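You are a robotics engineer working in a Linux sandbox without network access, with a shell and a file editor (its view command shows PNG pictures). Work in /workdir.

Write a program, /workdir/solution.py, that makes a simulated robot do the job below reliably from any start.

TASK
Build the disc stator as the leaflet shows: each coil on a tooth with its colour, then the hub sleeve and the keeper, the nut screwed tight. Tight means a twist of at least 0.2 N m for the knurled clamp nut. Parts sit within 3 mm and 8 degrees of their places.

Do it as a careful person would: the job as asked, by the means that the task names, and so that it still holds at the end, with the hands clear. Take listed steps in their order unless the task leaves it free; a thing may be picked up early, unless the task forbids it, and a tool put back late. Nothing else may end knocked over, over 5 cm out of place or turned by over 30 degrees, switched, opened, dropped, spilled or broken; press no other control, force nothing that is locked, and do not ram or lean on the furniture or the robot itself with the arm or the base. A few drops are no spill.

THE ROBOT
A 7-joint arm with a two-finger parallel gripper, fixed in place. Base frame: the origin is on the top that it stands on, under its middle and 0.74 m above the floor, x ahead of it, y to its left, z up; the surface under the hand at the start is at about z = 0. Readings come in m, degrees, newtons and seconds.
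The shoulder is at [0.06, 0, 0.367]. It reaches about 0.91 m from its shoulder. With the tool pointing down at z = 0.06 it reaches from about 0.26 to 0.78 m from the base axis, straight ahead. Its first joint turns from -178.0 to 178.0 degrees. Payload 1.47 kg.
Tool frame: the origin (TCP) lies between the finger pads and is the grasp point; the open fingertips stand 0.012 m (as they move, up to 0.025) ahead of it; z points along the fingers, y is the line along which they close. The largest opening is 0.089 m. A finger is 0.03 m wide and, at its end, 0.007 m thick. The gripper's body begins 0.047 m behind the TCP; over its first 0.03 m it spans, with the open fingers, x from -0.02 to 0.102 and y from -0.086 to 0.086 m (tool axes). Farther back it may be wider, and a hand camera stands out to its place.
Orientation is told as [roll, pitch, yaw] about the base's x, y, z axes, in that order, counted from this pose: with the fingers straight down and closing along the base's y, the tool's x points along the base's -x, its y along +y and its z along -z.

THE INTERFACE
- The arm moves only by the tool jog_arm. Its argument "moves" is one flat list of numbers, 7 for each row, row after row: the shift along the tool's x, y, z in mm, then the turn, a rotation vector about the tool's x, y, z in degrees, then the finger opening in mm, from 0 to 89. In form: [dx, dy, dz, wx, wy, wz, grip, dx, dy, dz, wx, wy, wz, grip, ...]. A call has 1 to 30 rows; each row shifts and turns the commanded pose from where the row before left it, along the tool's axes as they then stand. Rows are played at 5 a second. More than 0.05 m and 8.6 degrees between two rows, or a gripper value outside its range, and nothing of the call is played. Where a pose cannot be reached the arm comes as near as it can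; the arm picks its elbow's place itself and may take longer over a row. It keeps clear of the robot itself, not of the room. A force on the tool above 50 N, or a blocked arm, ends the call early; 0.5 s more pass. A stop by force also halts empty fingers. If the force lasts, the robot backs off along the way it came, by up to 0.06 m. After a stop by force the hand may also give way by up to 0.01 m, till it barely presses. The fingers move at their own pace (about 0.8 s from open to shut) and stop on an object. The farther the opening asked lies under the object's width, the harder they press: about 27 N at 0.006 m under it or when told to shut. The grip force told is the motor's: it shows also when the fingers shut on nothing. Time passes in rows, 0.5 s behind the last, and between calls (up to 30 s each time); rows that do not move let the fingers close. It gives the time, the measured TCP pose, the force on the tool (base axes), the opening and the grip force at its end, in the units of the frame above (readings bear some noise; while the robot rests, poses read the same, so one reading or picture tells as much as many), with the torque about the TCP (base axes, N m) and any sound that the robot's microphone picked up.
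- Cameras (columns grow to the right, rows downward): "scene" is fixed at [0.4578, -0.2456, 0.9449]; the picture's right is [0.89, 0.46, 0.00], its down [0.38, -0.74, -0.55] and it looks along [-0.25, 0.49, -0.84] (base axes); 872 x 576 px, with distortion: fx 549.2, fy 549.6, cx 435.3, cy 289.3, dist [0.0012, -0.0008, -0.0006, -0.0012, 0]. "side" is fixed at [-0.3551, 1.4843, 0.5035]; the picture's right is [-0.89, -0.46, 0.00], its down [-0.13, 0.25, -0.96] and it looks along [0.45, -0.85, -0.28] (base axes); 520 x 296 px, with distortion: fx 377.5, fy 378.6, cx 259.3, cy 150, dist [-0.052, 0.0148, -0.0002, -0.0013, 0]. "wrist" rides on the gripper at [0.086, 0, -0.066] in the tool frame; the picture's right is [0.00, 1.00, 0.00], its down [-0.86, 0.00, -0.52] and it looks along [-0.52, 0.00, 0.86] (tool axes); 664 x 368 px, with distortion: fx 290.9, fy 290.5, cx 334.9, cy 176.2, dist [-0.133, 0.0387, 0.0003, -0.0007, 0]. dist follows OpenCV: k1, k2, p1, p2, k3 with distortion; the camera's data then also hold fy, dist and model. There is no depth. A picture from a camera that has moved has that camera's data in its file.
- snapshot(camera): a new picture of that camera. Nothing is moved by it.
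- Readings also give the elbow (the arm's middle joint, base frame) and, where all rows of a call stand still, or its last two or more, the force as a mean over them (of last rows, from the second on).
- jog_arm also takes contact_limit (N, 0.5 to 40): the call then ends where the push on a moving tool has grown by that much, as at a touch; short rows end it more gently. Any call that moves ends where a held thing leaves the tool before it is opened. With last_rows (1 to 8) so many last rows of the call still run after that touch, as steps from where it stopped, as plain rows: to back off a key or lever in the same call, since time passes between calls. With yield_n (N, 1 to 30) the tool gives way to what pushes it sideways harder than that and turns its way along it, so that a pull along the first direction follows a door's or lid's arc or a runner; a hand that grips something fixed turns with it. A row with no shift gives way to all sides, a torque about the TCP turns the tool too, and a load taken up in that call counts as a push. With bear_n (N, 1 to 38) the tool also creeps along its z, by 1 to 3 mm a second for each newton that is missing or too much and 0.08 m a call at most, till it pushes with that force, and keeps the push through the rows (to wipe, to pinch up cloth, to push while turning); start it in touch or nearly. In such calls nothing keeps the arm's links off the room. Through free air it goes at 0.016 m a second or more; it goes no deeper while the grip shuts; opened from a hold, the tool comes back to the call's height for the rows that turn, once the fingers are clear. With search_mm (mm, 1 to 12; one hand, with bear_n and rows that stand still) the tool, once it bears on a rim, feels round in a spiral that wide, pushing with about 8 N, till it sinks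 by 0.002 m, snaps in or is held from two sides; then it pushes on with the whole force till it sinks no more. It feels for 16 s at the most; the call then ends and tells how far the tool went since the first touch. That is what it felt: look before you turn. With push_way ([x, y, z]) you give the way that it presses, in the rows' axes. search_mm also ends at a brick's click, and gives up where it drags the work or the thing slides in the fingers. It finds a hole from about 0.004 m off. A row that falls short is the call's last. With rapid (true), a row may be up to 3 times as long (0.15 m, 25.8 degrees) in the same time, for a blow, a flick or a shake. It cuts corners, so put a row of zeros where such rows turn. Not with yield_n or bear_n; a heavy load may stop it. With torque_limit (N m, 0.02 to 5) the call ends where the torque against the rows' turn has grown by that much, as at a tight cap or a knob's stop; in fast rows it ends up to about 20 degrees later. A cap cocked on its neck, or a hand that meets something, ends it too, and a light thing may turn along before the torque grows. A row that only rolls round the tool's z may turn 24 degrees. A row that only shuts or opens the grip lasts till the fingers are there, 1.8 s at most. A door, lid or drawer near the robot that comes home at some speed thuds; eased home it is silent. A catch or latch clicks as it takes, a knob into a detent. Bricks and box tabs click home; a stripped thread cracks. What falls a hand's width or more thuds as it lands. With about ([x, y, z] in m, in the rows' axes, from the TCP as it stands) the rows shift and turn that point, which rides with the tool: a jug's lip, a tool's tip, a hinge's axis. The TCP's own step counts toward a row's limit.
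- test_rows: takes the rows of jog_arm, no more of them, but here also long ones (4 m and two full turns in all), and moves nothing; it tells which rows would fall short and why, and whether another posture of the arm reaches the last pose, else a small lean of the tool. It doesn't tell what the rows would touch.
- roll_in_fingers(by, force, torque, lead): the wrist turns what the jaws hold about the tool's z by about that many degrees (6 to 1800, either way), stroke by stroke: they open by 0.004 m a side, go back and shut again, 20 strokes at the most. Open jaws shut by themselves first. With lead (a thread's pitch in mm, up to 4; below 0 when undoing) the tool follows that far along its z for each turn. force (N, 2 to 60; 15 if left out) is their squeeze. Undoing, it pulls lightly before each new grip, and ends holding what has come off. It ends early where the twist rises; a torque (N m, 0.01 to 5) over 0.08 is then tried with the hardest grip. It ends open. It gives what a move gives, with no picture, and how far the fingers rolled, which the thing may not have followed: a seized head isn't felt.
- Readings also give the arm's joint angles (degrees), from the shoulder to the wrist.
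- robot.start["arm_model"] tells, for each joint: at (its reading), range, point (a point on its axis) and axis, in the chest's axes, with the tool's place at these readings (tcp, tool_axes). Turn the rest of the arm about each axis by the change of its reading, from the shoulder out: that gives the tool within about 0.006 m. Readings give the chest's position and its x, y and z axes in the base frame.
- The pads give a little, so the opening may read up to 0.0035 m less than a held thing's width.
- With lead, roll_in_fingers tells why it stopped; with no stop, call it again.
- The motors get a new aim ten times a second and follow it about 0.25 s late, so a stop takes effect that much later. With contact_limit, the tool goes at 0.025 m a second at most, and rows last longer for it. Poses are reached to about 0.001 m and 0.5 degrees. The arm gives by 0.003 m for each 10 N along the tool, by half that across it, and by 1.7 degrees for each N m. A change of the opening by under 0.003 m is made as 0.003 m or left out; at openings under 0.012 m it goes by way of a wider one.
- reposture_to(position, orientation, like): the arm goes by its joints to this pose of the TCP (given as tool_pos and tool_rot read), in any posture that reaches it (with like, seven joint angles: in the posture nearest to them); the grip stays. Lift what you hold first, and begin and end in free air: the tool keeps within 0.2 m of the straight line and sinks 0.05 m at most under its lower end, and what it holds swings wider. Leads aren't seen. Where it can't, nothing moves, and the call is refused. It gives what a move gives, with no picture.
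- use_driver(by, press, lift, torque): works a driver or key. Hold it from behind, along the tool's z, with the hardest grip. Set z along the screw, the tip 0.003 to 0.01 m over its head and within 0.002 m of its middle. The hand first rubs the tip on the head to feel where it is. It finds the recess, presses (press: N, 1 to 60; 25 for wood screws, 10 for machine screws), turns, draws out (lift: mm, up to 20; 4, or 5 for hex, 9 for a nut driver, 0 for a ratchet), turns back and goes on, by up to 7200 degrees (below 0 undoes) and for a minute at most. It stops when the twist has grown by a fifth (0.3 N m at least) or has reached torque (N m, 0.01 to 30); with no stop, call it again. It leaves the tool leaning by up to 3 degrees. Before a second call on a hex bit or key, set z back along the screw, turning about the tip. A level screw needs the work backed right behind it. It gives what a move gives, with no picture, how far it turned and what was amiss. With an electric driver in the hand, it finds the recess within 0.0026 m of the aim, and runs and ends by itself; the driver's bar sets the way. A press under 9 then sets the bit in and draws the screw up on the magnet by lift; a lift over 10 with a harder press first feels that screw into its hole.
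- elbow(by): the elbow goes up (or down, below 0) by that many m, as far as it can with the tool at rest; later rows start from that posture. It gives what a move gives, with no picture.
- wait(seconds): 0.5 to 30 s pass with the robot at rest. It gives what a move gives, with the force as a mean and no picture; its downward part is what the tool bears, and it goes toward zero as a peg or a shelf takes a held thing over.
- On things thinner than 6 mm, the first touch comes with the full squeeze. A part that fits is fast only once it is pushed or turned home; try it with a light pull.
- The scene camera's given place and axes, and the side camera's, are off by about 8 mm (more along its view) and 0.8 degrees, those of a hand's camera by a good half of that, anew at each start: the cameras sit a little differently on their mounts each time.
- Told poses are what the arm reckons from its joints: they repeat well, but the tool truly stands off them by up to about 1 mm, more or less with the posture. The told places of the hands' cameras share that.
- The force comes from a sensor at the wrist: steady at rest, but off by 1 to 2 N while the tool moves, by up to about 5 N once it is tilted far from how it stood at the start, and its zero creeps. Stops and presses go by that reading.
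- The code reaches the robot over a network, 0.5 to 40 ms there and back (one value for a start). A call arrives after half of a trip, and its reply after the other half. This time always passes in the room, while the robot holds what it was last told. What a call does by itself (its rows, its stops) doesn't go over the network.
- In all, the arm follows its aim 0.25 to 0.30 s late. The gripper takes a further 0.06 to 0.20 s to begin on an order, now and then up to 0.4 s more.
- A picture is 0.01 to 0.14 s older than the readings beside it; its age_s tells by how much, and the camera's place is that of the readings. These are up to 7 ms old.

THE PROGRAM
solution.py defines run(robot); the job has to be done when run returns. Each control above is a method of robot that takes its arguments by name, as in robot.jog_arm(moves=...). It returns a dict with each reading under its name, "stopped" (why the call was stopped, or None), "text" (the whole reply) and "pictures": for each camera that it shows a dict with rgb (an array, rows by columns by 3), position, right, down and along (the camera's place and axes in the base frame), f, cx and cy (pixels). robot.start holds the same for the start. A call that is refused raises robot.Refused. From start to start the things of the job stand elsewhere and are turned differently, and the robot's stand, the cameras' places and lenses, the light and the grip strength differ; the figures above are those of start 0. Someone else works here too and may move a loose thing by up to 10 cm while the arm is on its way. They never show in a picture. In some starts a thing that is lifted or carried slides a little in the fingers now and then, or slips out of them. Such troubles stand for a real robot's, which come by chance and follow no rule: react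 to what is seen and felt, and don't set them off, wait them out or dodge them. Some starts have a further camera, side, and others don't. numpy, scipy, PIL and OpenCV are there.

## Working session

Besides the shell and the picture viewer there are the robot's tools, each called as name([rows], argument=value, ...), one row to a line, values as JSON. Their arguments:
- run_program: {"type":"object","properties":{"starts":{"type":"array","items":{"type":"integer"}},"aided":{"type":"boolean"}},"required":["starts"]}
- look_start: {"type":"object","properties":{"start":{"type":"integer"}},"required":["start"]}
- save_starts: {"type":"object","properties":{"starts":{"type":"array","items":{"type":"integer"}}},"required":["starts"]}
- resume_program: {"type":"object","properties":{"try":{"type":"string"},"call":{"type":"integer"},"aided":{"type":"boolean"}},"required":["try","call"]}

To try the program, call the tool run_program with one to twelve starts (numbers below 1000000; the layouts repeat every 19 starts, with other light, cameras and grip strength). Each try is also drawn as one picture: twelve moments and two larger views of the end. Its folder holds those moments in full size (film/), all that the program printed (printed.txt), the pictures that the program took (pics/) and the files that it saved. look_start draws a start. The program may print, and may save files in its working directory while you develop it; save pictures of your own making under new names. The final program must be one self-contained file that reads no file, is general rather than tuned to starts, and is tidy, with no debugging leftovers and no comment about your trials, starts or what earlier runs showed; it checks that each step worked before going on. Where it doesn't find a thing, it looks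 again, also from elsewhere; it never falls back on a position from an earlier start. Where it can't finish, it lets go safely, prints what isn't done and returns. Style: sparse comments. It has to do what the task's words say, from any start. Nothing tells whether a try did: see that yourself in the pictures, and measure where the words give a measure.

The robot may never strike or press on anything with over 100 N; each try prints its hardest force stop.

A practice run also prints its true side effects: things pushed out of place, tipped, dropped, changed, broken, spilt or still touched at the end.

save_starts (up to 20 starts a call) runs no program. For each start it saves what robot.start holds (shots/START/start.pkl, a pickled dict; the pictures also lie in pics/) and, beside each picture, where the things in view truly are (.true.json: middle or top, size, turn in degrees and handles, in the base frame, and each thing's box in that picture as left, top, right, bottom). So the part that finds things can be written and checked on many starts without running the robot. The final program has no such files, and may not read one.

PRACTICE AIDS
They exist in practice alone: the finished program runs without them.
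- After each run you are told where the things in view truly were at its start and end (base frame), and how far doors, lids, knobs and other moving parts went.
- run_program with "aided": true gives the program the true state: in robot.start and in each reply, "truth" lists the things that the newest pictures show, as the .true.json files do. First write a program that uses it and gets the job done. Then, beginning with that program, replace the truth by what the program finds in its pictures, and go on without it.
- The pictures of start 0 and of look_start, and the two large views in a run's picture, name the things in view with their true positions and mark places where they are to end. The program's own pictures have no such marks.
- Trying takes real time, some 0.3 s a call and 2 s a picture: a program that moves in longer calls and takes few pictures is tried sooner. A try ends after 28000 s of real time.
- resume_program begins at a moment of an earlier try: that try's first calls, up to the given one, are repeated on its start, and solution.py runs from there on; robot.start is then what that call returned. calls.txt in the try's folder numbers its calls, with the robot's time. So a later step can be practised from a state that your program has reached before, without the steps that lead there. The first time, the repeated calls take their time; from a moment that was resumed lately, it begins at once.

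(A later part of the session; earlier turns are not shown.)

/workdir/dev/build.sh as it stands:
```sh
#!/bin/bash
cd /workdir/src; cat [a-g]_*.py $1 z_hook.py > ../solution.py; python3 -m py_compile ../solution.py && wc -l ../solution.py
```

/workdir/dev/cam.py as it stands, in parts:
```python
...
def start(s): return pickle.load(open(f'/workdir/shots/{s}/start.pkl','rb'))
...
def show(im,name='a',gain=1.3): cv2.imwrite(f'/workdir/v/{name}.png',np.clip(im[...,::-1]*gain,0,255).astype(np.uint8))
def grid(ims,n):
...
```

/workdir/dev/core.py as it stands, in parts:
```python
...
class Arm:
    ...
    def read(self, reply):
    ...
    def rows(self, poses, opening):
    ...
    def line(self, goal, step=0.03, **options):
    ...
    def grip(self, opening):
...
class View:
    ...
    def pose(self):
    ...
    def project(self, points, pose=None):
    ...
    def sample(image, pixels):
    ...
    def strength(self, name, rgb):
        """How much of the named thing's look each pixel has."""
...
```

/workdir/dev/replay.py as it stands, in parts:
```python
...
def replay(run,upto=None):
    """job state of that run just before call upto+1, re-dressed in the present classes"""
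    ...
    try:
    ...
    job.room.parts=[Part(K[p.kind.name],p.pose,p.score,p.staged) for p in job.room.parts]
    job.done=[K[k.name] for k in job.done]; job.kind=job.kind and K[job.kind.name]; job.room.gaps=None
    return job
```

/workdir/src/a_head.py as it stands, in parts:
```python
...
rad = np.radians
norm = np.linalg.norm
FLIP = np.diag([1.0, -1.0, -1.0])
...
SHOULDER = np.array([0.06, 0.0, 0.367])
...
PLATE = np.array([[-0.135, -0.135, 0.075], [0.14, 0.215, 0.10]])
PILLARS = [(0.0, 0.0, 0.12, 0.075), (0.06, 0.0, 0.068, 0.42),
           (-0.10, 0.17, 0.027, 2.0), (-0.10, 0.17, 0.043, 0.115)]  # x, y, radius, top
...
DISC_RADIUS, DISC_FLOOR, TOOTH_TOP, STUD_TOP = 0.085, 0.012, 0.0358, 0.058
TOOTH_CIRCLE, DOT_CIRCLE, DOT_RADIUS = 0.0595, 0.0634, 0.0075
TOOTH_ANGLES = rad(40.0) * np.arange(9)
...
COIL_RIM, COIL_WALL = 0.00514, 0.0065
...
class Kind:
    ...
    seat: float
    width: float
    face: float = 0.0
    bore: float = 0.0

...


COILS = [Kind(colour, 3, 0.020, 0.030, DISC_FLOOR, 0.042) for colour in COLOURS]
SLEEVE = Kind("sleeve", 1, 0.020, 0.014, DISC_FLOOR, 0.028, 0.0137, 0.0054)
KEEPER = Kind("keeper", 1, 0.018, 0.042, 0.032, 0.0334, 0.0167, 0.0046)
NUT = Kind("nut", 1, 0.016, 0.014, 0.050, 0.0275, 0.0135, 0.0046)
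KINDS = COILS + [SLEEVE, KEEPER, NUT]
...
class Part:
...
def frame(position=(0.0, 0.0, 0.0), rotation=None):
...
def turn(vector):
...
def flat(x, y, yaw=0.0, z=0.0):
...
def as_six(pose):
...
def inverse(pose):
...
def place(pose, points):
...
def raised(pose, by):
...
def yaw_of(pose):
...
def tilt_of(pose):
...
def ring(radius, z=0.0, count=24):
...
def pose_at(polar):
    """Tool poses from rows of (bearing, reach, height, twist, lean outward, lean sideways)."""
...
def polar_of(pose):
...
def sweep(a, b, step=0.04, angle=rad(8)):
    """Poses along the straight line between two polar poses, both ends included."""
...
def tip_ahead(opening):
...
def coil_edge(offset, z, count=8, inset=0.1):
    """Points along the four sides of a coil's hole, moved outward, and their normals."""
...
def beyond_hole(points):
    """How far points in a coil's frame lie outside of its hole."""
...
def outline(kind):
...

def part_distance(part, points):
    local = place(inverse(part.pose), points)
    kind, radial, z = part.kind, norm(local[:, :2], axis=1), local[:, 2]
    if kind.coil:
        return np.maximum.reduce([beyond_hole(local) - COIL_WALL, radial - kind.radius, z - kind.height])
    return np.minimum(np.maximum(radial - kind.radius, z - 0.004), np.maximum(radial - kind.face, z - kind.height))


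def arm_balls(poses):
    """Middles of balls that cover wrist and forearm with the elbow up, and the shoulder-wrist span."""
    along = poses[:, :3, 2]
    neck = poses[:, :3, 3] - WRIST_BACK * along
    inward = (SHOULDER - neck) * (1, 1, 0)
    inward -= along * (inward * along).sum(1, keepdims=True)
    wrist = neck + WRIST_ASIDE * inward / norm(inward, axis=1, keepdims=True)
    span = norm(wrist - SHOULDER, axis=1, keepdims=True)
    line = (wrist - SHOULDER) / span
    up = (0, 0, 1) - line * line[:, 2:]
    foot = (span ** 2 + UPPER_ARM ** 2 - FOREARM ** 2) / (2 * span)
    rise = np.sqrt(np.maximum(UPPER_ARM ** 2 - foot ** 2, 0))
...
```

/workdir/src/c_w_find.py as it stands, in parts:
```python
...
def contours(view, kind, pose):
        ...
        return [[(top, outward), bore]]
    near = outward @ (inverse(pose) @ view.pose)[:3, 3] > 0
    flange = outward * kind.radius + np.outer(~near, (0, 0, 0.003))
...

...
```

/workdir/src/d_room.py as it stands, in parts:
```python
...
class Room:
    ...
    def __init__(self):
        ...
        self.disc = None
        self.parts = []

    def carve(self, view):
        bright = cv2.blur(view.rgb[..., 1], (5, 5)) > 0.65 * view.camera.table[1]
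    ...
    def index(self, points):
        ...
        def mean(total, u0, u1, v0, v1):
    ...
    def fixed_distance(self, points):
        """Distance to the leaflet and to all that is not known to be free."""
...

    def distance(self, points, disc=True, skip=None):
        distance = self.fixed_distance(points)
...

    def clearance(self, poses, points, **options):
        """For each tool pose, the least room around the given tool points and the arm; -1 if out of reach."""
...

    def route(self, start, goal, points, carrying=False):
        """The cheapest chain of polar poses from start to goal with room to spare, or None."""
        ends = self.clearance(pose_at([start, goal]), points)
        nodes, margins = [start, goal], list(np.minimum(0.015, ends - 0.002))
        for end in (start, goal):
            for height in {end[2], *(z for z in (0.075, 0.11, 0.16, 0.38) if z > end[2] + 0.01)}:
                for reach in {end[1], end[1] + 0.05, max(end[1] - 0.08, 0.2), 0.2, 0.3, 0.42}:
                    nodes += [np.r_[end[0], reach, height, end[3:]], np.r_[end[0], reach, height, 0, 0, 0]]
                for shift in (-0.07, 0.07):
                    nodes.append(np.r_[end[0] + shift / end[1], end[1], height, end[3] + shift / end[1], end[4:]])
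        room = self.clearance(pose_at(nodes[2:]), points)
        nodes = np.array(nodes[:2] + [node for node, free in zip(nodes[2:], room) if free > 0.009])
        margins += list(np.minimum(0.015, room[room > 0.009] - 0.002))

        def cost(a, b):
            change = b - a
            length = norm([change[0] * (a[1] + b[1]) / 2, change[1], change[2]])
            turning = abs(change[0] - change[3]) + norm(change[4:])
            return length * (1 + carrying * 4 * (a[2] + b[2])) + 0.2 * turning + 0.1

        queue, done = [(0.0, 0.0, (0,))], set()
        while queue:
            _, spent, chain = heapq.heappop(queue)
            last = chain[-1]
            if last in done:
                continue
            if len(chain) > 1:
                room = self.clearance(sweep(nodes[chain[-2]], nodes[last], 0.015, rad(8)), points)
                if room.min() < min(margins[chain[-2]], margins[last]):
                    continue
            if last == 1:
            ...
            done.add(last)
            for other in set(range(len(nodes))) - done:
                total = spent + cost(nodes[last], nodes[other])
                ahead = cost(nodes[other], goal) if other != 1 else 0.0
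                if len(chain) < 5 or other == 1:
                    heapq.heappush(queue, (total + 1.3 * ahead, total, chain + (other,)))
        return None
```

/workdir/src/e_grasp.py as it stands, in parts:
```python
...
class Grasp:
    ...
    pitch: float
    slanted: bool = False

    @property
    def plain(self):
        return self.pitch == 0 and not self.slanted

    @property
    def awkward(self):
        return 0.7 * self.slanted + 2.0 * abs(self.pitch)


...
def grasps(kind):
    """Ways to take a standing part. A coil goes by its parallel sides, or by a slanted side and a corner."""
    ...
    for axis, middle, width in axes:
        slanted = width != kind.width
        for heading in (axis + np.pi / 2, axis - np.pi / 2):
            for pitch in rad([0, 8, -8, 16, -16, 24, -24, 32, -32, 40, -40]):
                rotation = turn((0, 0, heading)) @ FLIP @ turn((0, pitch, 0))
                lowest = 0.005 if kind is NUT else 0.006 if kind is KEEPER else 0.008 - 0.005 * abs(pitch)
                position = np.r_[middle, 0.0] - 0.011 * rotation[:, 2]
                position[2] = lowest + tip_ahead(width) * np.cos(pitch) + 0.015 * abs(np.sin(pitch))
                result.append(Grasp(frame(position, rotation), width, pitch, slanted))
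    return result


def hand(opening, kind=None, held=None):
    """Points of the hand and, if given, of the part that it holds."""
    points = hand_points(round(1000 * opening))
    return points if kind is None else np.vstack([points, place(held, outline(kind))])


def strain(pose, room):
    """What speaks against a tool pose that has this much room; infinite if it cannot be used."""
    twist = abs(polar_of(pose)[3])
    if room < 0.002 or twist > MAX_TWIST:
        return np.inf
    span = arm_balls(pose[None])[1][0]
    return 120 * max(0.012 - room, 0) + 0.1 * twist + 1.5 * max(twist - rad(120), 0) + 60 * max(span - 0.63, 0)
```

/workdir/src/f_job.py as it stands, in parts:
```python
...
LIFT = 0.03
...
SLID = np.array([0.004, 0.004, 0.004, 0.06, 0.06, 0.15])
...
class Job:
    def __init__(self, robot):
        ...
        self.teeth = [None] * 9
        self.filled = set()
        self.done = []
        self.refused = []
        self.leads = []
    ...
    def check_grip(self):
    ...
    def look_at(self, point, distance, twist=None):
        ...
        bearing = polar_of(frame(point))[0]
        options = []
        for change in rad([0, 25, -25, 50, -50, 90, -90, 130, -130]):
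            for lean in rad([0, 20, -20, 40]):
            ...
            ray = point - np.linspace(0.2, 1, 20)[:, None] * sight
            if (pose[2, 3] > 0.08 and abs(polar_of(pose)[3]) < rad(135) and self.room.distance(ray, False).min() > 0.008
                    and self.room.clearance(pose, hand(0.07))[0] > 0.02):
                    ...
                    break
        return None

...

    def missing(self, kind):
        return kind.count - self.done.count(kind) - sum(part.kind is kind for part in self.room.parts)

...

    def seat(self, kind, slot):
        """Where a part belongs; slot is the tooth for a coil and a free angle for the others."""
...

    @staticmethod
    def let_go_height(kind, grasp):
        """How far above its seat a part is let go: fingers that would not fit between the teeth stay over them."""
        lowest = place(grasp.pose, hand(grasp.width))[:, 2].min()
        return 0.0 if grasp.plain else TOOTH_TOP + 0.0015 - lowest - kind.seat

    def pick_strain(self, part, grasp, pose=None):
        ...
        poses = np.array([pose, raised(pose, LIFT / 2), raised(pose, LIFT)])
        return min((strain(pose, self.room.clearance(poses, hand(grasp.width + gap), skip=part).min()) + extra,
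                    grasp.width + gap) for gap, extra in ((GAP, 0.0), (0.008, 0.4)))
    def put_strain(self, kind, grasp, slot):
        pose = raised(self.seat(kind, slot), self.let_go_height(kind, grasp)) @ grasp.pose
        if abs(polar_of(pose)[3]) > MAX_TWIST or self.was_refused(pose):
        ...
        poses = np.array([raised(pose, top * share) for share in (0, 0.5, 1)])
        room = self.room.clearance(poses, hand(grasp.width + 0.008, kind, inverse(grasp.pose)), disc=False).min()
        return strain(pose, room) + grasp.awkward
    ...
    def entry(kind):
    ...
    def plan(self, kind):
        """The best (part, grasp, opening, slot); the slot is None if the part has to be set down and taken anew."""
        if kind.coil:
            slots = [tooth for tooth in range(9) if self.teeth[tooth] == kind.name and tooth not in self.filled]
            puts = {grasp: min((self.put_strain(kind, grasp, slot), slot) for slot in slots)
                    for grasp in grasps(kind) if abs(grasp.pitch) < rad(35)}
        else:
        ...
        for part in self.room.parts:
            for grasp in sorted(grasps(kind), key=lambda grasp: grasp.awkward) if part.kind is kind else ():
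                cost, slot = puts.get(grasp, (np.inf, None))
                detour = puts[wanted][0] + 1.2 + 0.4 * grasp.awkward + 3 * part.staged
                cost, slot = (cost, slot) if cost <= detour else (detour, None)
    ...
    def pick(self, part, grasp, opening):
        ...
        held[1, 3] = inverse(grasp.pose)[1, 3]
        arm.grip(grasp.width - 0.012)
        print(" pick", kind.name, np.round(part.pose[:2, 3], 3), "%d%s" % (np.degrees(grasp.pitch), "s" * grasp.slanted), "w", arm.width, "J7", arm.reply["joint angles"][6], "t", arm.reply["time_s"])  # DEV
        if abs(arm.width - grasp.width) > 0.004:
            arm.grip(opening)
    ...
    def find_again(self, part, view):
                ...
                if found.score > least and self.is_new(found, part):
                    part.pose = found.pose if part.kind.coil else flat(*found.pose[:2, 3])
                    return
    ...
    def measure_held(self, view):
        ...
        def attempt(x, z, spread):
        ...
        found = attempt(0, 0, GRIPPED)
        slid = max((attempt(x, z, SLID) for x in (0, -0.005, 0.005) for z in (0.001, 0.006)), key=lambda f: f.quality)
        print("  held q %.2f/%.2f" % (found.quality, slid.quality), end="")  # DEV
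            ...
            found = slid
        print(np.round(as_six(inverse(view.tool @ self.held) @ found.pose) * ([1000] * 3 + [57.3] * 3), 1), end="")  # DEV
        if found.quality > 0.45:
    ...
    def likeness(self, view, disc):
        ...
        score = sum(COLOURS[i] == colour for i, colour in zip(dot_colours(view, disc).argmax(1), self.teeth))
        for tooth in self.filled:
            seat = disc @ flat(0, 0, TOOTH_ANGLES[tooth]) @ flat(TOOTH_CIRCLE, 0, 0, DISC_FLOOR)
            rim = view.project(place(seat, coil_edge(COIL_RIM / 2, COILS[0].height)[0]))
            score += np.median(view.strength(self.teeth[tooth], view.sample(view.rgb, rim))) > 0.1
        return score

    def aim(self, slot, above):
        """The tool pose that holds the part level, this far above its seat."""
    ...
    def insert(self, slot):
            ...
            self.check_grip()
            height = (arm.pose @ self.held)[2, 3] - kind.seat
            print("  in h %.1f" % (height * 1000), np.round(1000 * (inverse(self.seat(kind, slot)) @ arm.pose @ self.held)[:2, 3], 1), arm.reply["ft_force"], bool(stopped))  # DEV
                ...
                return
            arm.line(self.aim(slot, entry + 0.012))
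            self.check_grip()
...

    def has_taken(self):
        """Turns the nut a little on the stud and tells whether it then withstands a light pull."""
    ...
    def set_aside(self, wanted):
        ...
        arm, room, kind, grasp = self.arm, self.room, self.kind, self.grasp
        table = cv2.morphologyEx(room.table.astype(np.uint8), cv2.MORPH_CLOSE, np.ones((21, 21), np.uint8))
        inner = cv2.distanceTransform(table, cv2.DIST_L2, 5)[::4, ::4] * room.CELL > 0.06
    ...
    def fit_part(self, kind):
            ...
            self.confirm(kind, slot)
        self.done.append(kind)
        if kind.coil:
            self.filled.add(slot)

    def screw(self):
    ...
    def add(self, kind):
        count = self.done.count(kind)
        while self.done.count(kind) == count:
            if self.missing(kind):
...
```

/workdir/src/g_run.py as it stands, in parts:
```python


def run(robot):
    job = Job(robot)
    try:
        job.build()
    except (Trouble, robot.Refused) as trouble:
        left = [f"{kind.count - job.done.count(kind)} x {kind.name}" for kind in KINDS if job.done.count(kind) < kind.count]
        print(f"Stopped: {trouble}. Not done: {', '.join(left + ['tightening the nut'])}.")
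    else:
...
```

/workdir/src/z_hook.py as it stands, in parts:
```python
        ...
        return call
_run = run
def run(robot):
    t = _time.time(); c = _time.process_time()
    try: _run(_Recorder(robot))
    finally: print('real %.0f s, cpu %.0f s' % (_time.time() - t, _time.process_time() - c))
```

View /workdir/v/a.png

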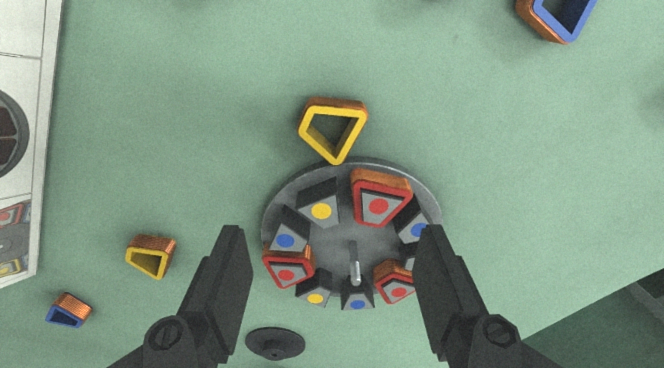

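```bash
cd /workdir/src; python3 - <<'E'
import re
def sub(f,a,b,n=1):
    s=open(f).read(); assert s.count(a)>=1,(f,a); open(f,'w').write(s.replace(a,b) if n==0 else s.replace(a,b,n))
def between(f,a,b,new):
    s=open(f).read(); i=s.index(a); j=s.index(b,i); open(f,'w').write(s[:i]+new+s[j:])
sub('a_head.py','KEEPER = Kind("keeper", 1, 0.018, 0.042,','KEEPER = Kind("keeper", 1, 0.018, 0.0425,')
between('a_head.py','def part_distance','def arm_balls','''def part_distance(part, points):
    local = place(inverse(part.pose), points)
    kind, radial, z = part.kind, norm(local[:, :2], axis=1), local[:, 2]
    if kind.coil:
        return np.maximum.reduce([beyond_hole(local) - COIL_WALL, radial - kind.radius, z - kind.height, -z])
    foot, hub = np.maximum(radial - kind.radius, z - 0.004), np.maximum(radial - kind.face, z - kind.height)
    return np.maximum(np.minimum(foot, hub), -z)


def disc_distance(disc, points):
    """Distance to the bare disc: its plate, teeth and stud."""
    x, y, z = place(inverse(disc), points).T
    radial, angle = np.hypot(x, y), (np.arctan2(y, x) + rad(20)) % rad(40) - rad(20)
    tooth = beyond_hole(np.c_[radial * np.cos(angle) - TOOTH_CIRCLE, radial * np.sin(angle)])
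    return np.minimum.reduce([np.maximum(radial - DISC_RADIUS, z - DISC_FLOOR), np.maximum(tooth, z - TOOTH_TOP),
                              np.maximum(radial - 0.004, z - STUD_TOP)])


''')
between('c_w_find.py','    near = outward @','DOTS =','''    eye = (inverse(pose) @ view.pose)[:3, 3] * (1, 1, 0)
    facing = outward @ eye / norm(eye)
    flange = outward * kind.radius + np.outer(facing < 0, (0, 0, 0.003))
    return [[bore], [(flange[facing < 0.6], outward[facing < 0.6])]]


''')
# room
sub('d_room.py','''        self.parts = []
''','''        self.parts = []
        self.fitted = []
''')
between('d_room.py','    def distance(self, points','    def clearance','''    def distance(self, points, disc="rough", skip=None):
        """Distance to everything, with the disc as a "rough" drum, "fine" with all that is on it, or left out."""
        distance = self.fixed_distance(points)
        outside = np.maximum(PLATE[0] - points, points - PLATE[1])
        distance = np.minimum(distance, norm(np.maximum(outside, 0), axis=1) + np.minimum(outside.max(1), 0))
        pillars, parts = list(PILLARS), list(self.parts)
        if disc == "rough" and self.disc is not None:
            x, y = self.disc[:2, 3]
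            pillars += [(x, y, DISC_RADIUS, TOOTH_TOP), (x, y, 0.018, STUD_TOP)]
        elif disc == "fine":
            distance = np.minimum(distance, disc_distance(self.disc, points))
            parts += [Part(kind, self.seat(kind, slot)) for kind, slot in self.fitted]
        for x, y, radius, top in pillars:
            aside = np.hypot(points[:, 0] - x, points[:, 1] - y) - radius
            distance = np.minimum(distance, np.maximum(aside, points[:, 2] - top))
        low = np.flatnonzero(points[:, 2] < 0.06 + max((part.pose[2, 3] for part in parts), default=0.0))
        for part in parts:
            near = low[norm(points[low, :2] - part.pose[:2, 3], axis=1) < 0.08]
            if part is not skip and len(near):
                distance[near] = np.minimum(distance[near], part_distance(part, points[near]))
        return distance

    def seat(self, kind, slot, disc=None):
        """Where a part belongs; slot is the tooth for a coil and a free angle for the others."""
        disc = self.disc if disc is None else disc
        if kind.coil:
            return disc @ flat(0, 0, TOOTH_ANGLES[slot]) @ flat(TOOTH_CIRCLE, 0, 0, kind.seat)
        return disc @ flat(0, 0, slot, kind.seat)

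    def open_table(self):
        """For each cell, how far it is from there to the nearest thing or edge of the table."""
        table = cv2.morphologyEx(self.table.astype(np.uint8), cv2.MORPH_CLOSE, np.ones((21, 21), np.uint8))
        space = cv2.distanceTransform(table, cv2.DIST_L2, 5) * self.CELL
        spots = self.cells[table > 0]
        things = [self.distance(np.c_[spots, np.full(len(spots), z)]) for z in (0.01, 0.09)]
        things[1] = np.where(things[1] < 0.02, 0.0, np.inf)
        space[table > 0] = np.minimum.reduce([space[table > 0] - 0.02, *things])
        return space

''')
between('d_room.py','    def route(self','        queue, done','''    def route(self, start, goal, points, carrying=False):
        """The cheapest chain of polar poses from start to goal with room to spare, or None.

        A part is carried low and over bare table as far as that can be done."""
        ends = self.clearance(pose_at([start, goal]), points)
        nodes, margins = [start, goal], list(np.minimum(0.015, ends - 0.002))
        for end in (start, goal):
            for height in {end[2], *(z for z in (0.075, 0.11, 0.16, 0.38) if z > end[2] + 0.01)}:
                for reach in {end[1], end[1] + 0.05, max(end[1] - 0.08, 0.2), 0.2, 0.3, 0.42}:
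                    nodes += [np.r_[end[0], reach, height, end[3:]], np.r_[end[0], reach, height, 0, 0, 0]]
                for shift in (-0.07, 0.07):
                    nodes.append(np.r_[end[0] + shift / end[1], end[1], height, end[3] + shift / end[1], end[4:]])
            for spot in place(self.disc, ring(DISC_RADIUS + 0.06, 0.0, 12)) if carrying else ():
                nodes += [np.r_[polar_of(frame(spot))[:2], height, end[3:]] for height in (start[2], goal[2] + 0.005)]
        room = self.clearance(pose_at(nodes[2:]), points)
        nodes = np.array(nodes[:2] + [node for node, free in zip(nodes[2:], room) if free > 0.009])
        margins += list(np.minimum(0.015, room[room > 0.009] - 0.002))

        first, change = nodes[:, None], nodes[None] - nodes[:, None]
        middle = first + change / 2
        length = norm([change[..., 0] * middle[..., 1], change[..., 1], change[..., 2]], axis=0)
        plain = length + 0.2 * (abs(change[..., 0] - change[..., 3]) + norm(change[..., 4:], axis=2)) + 0.1
        cost = plain.copy()
        if carrying:
            bearing, reach = (first[..., i] + np.linspace(0.03, 0.97, 16)[:, None, None] * change[..., i] for i in (0, 1))
            below = np.stack([SHOULDER[0] + reach * np.cos(bearing), reach * np.sin(bearing)], -1)
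            risk = np.clip(1.3 - self.open_table() / 0.035, 0, 1)[self.index(below)].mean(0)
            cost += length * (12 * np.maximum(middle[..., 2] - 0.05, 0) + 8 * risk)

''')
between('d_room.py','            for other in set(range','        return None','''            for other in set(range(len(nodes))) - done:
                total = spent + cost[last, other]
                if len(chain) < 6 or other == 1:
                    heapq.heappush(queue, (total + (other != 1) * 1.3 * plain[other, 1], total, chain + (other,)))
''')
# grasps
sub('e_grasp.py','''    slanted: bool = False

    @property
    def plain(self):
        return self.pitch == 0 and not self.slanted

    @property
    def awkward(self):
        return 0.7 * self.slanted + 2.0 * abs(self.pitch)
''','''    awkward: float

    @property
    def plain(self):
        return self.awkward == 0
''')
sub('e_grasp.py','''    width: float
    pitch: float
''','''    width: float
''')
between('e_grasp.py','        slanted = width','def hand(','''        for heading in (axis + np.pi / 2, axis - np.pi / 2):
            for pitch in rad([0, 8, -8, 16, -16, 24, -24, 32, -32, 40, -40]):
                rotation = turn((0, 0, heading)) @ FLIP @ turn((0, pitch, 0))
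                lowest = 0.005 if kind is NUT else 0.006 if kind is KEEPER else 0.008 - 0.004 * abs(pitch)
                position = np.r_[middle, 0.0] - 0.011 * rotation[:, 2]
                position[2] = lowest + tip_ahead(width) * np.cos(pitch) + 0.015 * abs(np.sin(pitch))
                result.append(Grasp(frame(position, rotation), width, 0.7 * (width != kind.width) + 2.0 * abs(pitch)))
    return result


@lru_cache(maxsize=None)
def tight_grasps(kind):
    """Further ways to take a standing part where there is little room: from any side, off centre or high up."""
    points = outline(kind) if kind.coil else ring(kind.width / 2, 0.0, 24)
    result = []
    for heading in rad(np.arange(0, 360, 15)):
        along, across = (points @ turn((0, 0, heading))).T[:2]
        width, middle = np.ptp(across), (across.max() + across.min()) / 2
        ends = np.mean([along[side * across > (side * across).max() - 0.001].mean() for side in (1, -1)])
        for pitch in rad([0, 20, -20]):
            rotation = turn((0, 0, heading)) @ FLIP @ turn((0, pitch, 0))
            for aside, lowest in [(aside, lowest) for aside in (0, 0.008, -0.008) for lowest in (0.006, 0.0135)]:
                if lowest < kind.height - 0.006:
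                    position = turn((0, 0, heading)) @ (ends + aside, middle, 0) - 0.011 * rotation[:, 2]
                    position[2] = lowest + tip_ahead(width) * np.cos(pitch) + 0.015 * abs(np.sin(pitch))
                    awkward = 1 + 60 * (width - kind.width) + abs(pitch) + 50 * (abs(aside) + lowest)
                    result.append(Grasp(frame(position, rotation), width, awkward))
    return result


''')
sub('e_grasp.py','room < 0.002 or','room < 0.001 or')
sub('e_grasp.py','return 120 * max(0.012 - room, 0) +','return 120 * max(0.012 - room, 0) + 1000 * max(0.003 - room, 0) +')
f='f_job.py'
between(f,'    def seat(self, kind, slot)','    @staticmethod\n    def let_go','')
s=open(f).read().replace('self.seat(','self.room.seat('); open(f,'w').write(s)
sub(f,'''        return 0.0 if grasp.plain else TOOTH_TOP + 0.0015 - lowest - kind.seat''','''        return 0.0 if grasp.plain else TOOTH_TOP + 0.001 - lowest - kind.seat''')
sub(f,'''self.room.clearance(poses, hand(grasp.width + gap), skip=part).min())''','''self.room.clearance(poses, hand(grasp.width + gap), disc="fine", skip=part).min())''')
sub(f,'disc=False','disc=None',0)
sub(f,'self.room.distance(ray, False)','self.room.distance(ray, None)')
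sub(f,'if abs(grasp.pitch) < rad(35)}','if tilt_of(grasp.pose) < rad(35)}')
sub(f,'''            for grasp in sorted(grasps(kind), key=lambda grasp: grasp.awkward) if part.kind is kind else ():
''','''            choices = sorted(grasps(kind) + tight_grasps(kind), key=lambda grasp: grasp.awkward)
            for grasp in choices if part.kind is kind else ():
''')
sub(f,'''detour = puts[wanted][0] + 1.2 + 0.4 * grasp.awkward + 3 * part.staged''','''detour = puts[wanted][0] + 1.2 + 0.4 * grasp.awkward + 3 * part.staged + 1.5 * (grasp.awkward > 1.4)''')
sub(f,'''"%d%s" % (np.degrees(grasp.pitch), "s" * grasp.slanted)''','''"%.0f/%.1f" % (np.degrees(tilt_of(grasp.pose)), grasp.awkward)''')
sub(f,"if abs(arm.width - grasp.width) > 0.004:","if not kind.width - 0.004 < arm.width < grasp.width + 0.004:")
sub(f,"arm.grip(grasp.width - 0.012)","arm.grip(kind.width - 0.012)")
sub(f,"part.pose = found.pose if part.kind.coil else flat(*found.pose[:2, 3])","part.pose = found.pose if part.kind.coil else flat(*found.pose[:2, 3], yaw_of(part.pose))")
between(f,'''        slid = max((attempt''','''        print(np.round(as_six(inverse(view.tool @ self.held)''','''        print("  held q %.2f" % found.quality, end="")  # DEV
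        if found.quality < 0.65:
            slid = max((attempt(x, z, SLID) for x in (0, -0.005, 0.005) for z in (0.001, 0.006)), key=lambda f: f.quality)
            found = slid if slid.quality > found.quality + 0.15 else found
            print("/%.2f" % slid.quality, end="")  # DEV
''')
sub(f,'''        for tooth in self.filled:
            seat = disc @ flat(0, 0, TOOTH_ANGLES[tooth]) @ flat(TOOTH_CIRCLE, 0, 0, DISC_FLOOR)
            rim = view.project(place(seat, coil_edge(COIL_RIM / 2, COILS[0].height)[0]))
            score += np.median(view.strength(self.teeth[tooth], view.sample(view.rgb, rim))) > 0.1
''','''        for kind, slot in self.room.fitted[:9]:
            rim = view.project(place(self.room.seat(kind, slot, disc), coil_edge(COIL_RIM / 2, kind.height)[0]))
            score += np.median(view.strength(kind.name, view.sample(view.rgb, rim))) > 0.1
''')
sub(f,'''        self.filled = set()
        self.done = []
''','')
sub(f,"tooth not in self.filled]","(kind, tooth) not in self.room.fitted]")
sub(f,'''        self.done.append(kind)
        if kind.coil:
            self.filled.add(slot)
''','''        self.room.fitted.append((kind, slot))
''')
sub(f,'''    def missing(self, kind):
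        return kind.count - self.done.count(kind) - sum''','''    def left(self, kind):
        return kind.count - sum(other is kind for other, _ in self.room.fitted)

    def missing(self, kind):
        return self.left(kind) - sum''')
sub(f,'''        count = self.done.count(kind)
        while self.done.count(kind) == count:''','''        count = self.left(kind)
        while self.left(kind) == count:''')
sub('g_run.py','''[f"{kind.count - job.done.count(kind)} x {kind.name}" for kind in KINDS if job.done.count(kind) < kind.count]''','''[f"{job.left(kind)} x {kind.name}" for kind in KINDS if job.left(kind)]''')
between(f,'''            height = (arm.pose @ self.held)[2, 3] - kind.seat''','''            arm.line(self.aim(slot, entry + 0.012))''','''            print("  in h %.1f" % (((arm.pose @ self.held)[2, 3] - kind.seat) * 1000), np.round(1000 * (inverse(self.room.seat(kind, slot)) @ arm.pose @ self.held)[:2, 3], 1), arm.reply["ft_force"], bool(stopped))  # DEV
            if self.has_taken() if kind is NUT else not stopped or self.is_on() or self.feel_in():
                return
''')
sub(f,'''    def has_taken(self):''','''    def is_on(self):
        return (self.arm.pose @ self.held)[2, 3] < self.entry(self.kind) - 0.0048

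    def feel_in(self):
        """Lets a part that rests on its tooth or stud feel round until it sinks."""
        arm = self.arm
        arm.read(self.robot.jog_arm(moves=arm.rows([arm.pose] * 3, arm.opening), bear_n=7, search_mm=3,
                                    push_way=(-arm.pose[2, :3]).tolist()))
        self.check_grip()
        print("  felt h %.1f" % (((arm.pose @ self.held)[2, 3] - self.kind.seat) * 1000), arm.reply["ft_force"], (arm.reply["stopped"] or "")[:50], arm.reply["time_s"])  # DEV
        return self.is_on()

    def has_taken(self):''')
between(f,'''        table = cv2.morphologyEx(room.table''','''        options = []
        for i in np.argsort''','''        space = room.open_table()[::4, ::4]
        spots, space = room.cells[::4, ::4][space > 0.03], space[space > 0.03]
        reach = norm(spots - SHOULDER[:2], axis=1)
        for part in room.parts:
            space = np.minimum(space, norm(spots - part.pose[:2, 3], axis=1) - part.kind.radius)
        costs = (norm(spots - arm.pose[:2, 3], axis=1) + norm(spots - room.disc[:2, 3], axis=1)
                 + 15 * np.maximum(0.05 + kind.radius - space, 0) + 5 * np.maximum(abs(reach - 0.45) - 0.12, 0))
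''')
sub('z_hook.py','''_run = run
''','''_run = run
_out = open('dev.txt', 'w'); _print = print
def print(*a, **k):
    _print(*a, file=_out, flush=True, **k)
    if a and isinstance(a[0], str) and a[0].startswith(('Stopped', 'The st', 'real', '  TROUBLE', '>')): _print(*a)
''')
E
sed -i 's/job.done=\[K\[k.name\] for k in job.done\];/job.room.fitted=[(K[k.name],s) for k,s in getattr(job.room,"fitted",[])];/' ../dev/replay.py
../dev/build.sh; cd ..; cat > dev/v8.py <<'E'
from replay import *
import time
job=replay('017_start101'); room=job.room
room.fitted=[(COILS[0],t) for t in range(9) if job.teeth[t]=='red']+[(COILS[1],t) for t in job.filled if job.teeth[t]=='yellow']
t=time.time(); part,g,o,slot,w=job.plan(COILS[1]); print(time.time()-t,np.round(as_six(g.pose),3),g.width,g.awkward,o,slot,job.pick_strain(part,g))
ims=[]
for kind in (COILS[2],SLEEVE,KEEPER):
    t=time.time(); part,g,o,slot,w=job.plan(kind); t1=time.time()
    a=raised(part.pose@g.pose,LIFT); b=raised(room.seat(kind,slot or 0),job.entry(kind)+0.012-kind.seat)@g.pose
    room.parts.remove(part); r=room.route(polar_of(a),polar_of(b),hand(g.width,kind,inverse(g.pose)),True); print(kind.name,t1-t,time.time()-t1,slot,np.round(r,2))
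    im=np.clip(room.open_table()/0.05,0,1)[...,None]*np.float32([100,200,100])
    for x,y in zip([polar_of(a),*r],r):
        for p in sweep(x,y,0.004): i,j=room.index(p[:3,3]); im[i,j]=(255,0,0)
    ims.append(cv2.resize(im[140:300,40:260][::-1,::-1],None,fx=2,fy=2,interpolation=0))
show(grid(ims,3))
E
python3 dev/v8.py; python3 dev/u3.py 2>&1 | tail -15 | cut -c1-200
```

```text
1481 ../solution.py
trouble there is no room to take and fit a yellow part
0.15265464782714844 [ 2.000e-03  5.000e-03  3.300e-02  2.959e+00 -5.220e-01  6.290e-01] 0.047 1.5377580409572782 0.061 8 (np.float64(1.1528294421127625), 0.061)
blue 0.11429023742675781 0.407867431640625 0 [[-1.3   0.54  0.06  0.33 -0.    0.  ]
 [-1.17  0.56  0.08  0.33 -0.    0.  ]
 [-0.99  0.48  0.08  0.33 -0.   -0.  ]
 [-0.99  0.43  0.08  0.33 -0.   -0.  ]]
sleeve 0.07496500015258789 0.16447925567626953 6.021385919380437 [[-1.17  0.56  0.11 -0.07 -0.   -0.  ]
 [-1.12  0.42  0.1  -0.07 -0.   -0.  ]]
keeper 0.20870018005371094 0.45950865745544434 None [[-0.88  0.25  0.16  0.12 -0.28  0.03]
 [-1.12  0.42  0.1  -0.33 -0.26 -0.09]]
32.11652064323425 62
red 67 [0.47 0.57 0.69 0.85] FP [0.26 0.27 0.27 0.3  0.34]
yellow 76 [0.48 0.63 0.81 0.86] FP []
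blue 71 [0.52 0.6  0.76 0.87] FP []
sleeve 23 [0.66 0.76 0.84 0.92] FP [0.41 0.47 0.47 0.57 0.58]
keeper 15 [0.   0.6  0.93 0.95] FP [0.24 0.25 0.25 0.26 0.29]
nut 32 [0.62 0.68 0.76 0.85] FP [0.34 0.35 0.36 0.39 0.41]
disc 39 [0.48 0.72 0.94 0.99] FP [0.   0.16 0.17 0.24 0.4 ]
```

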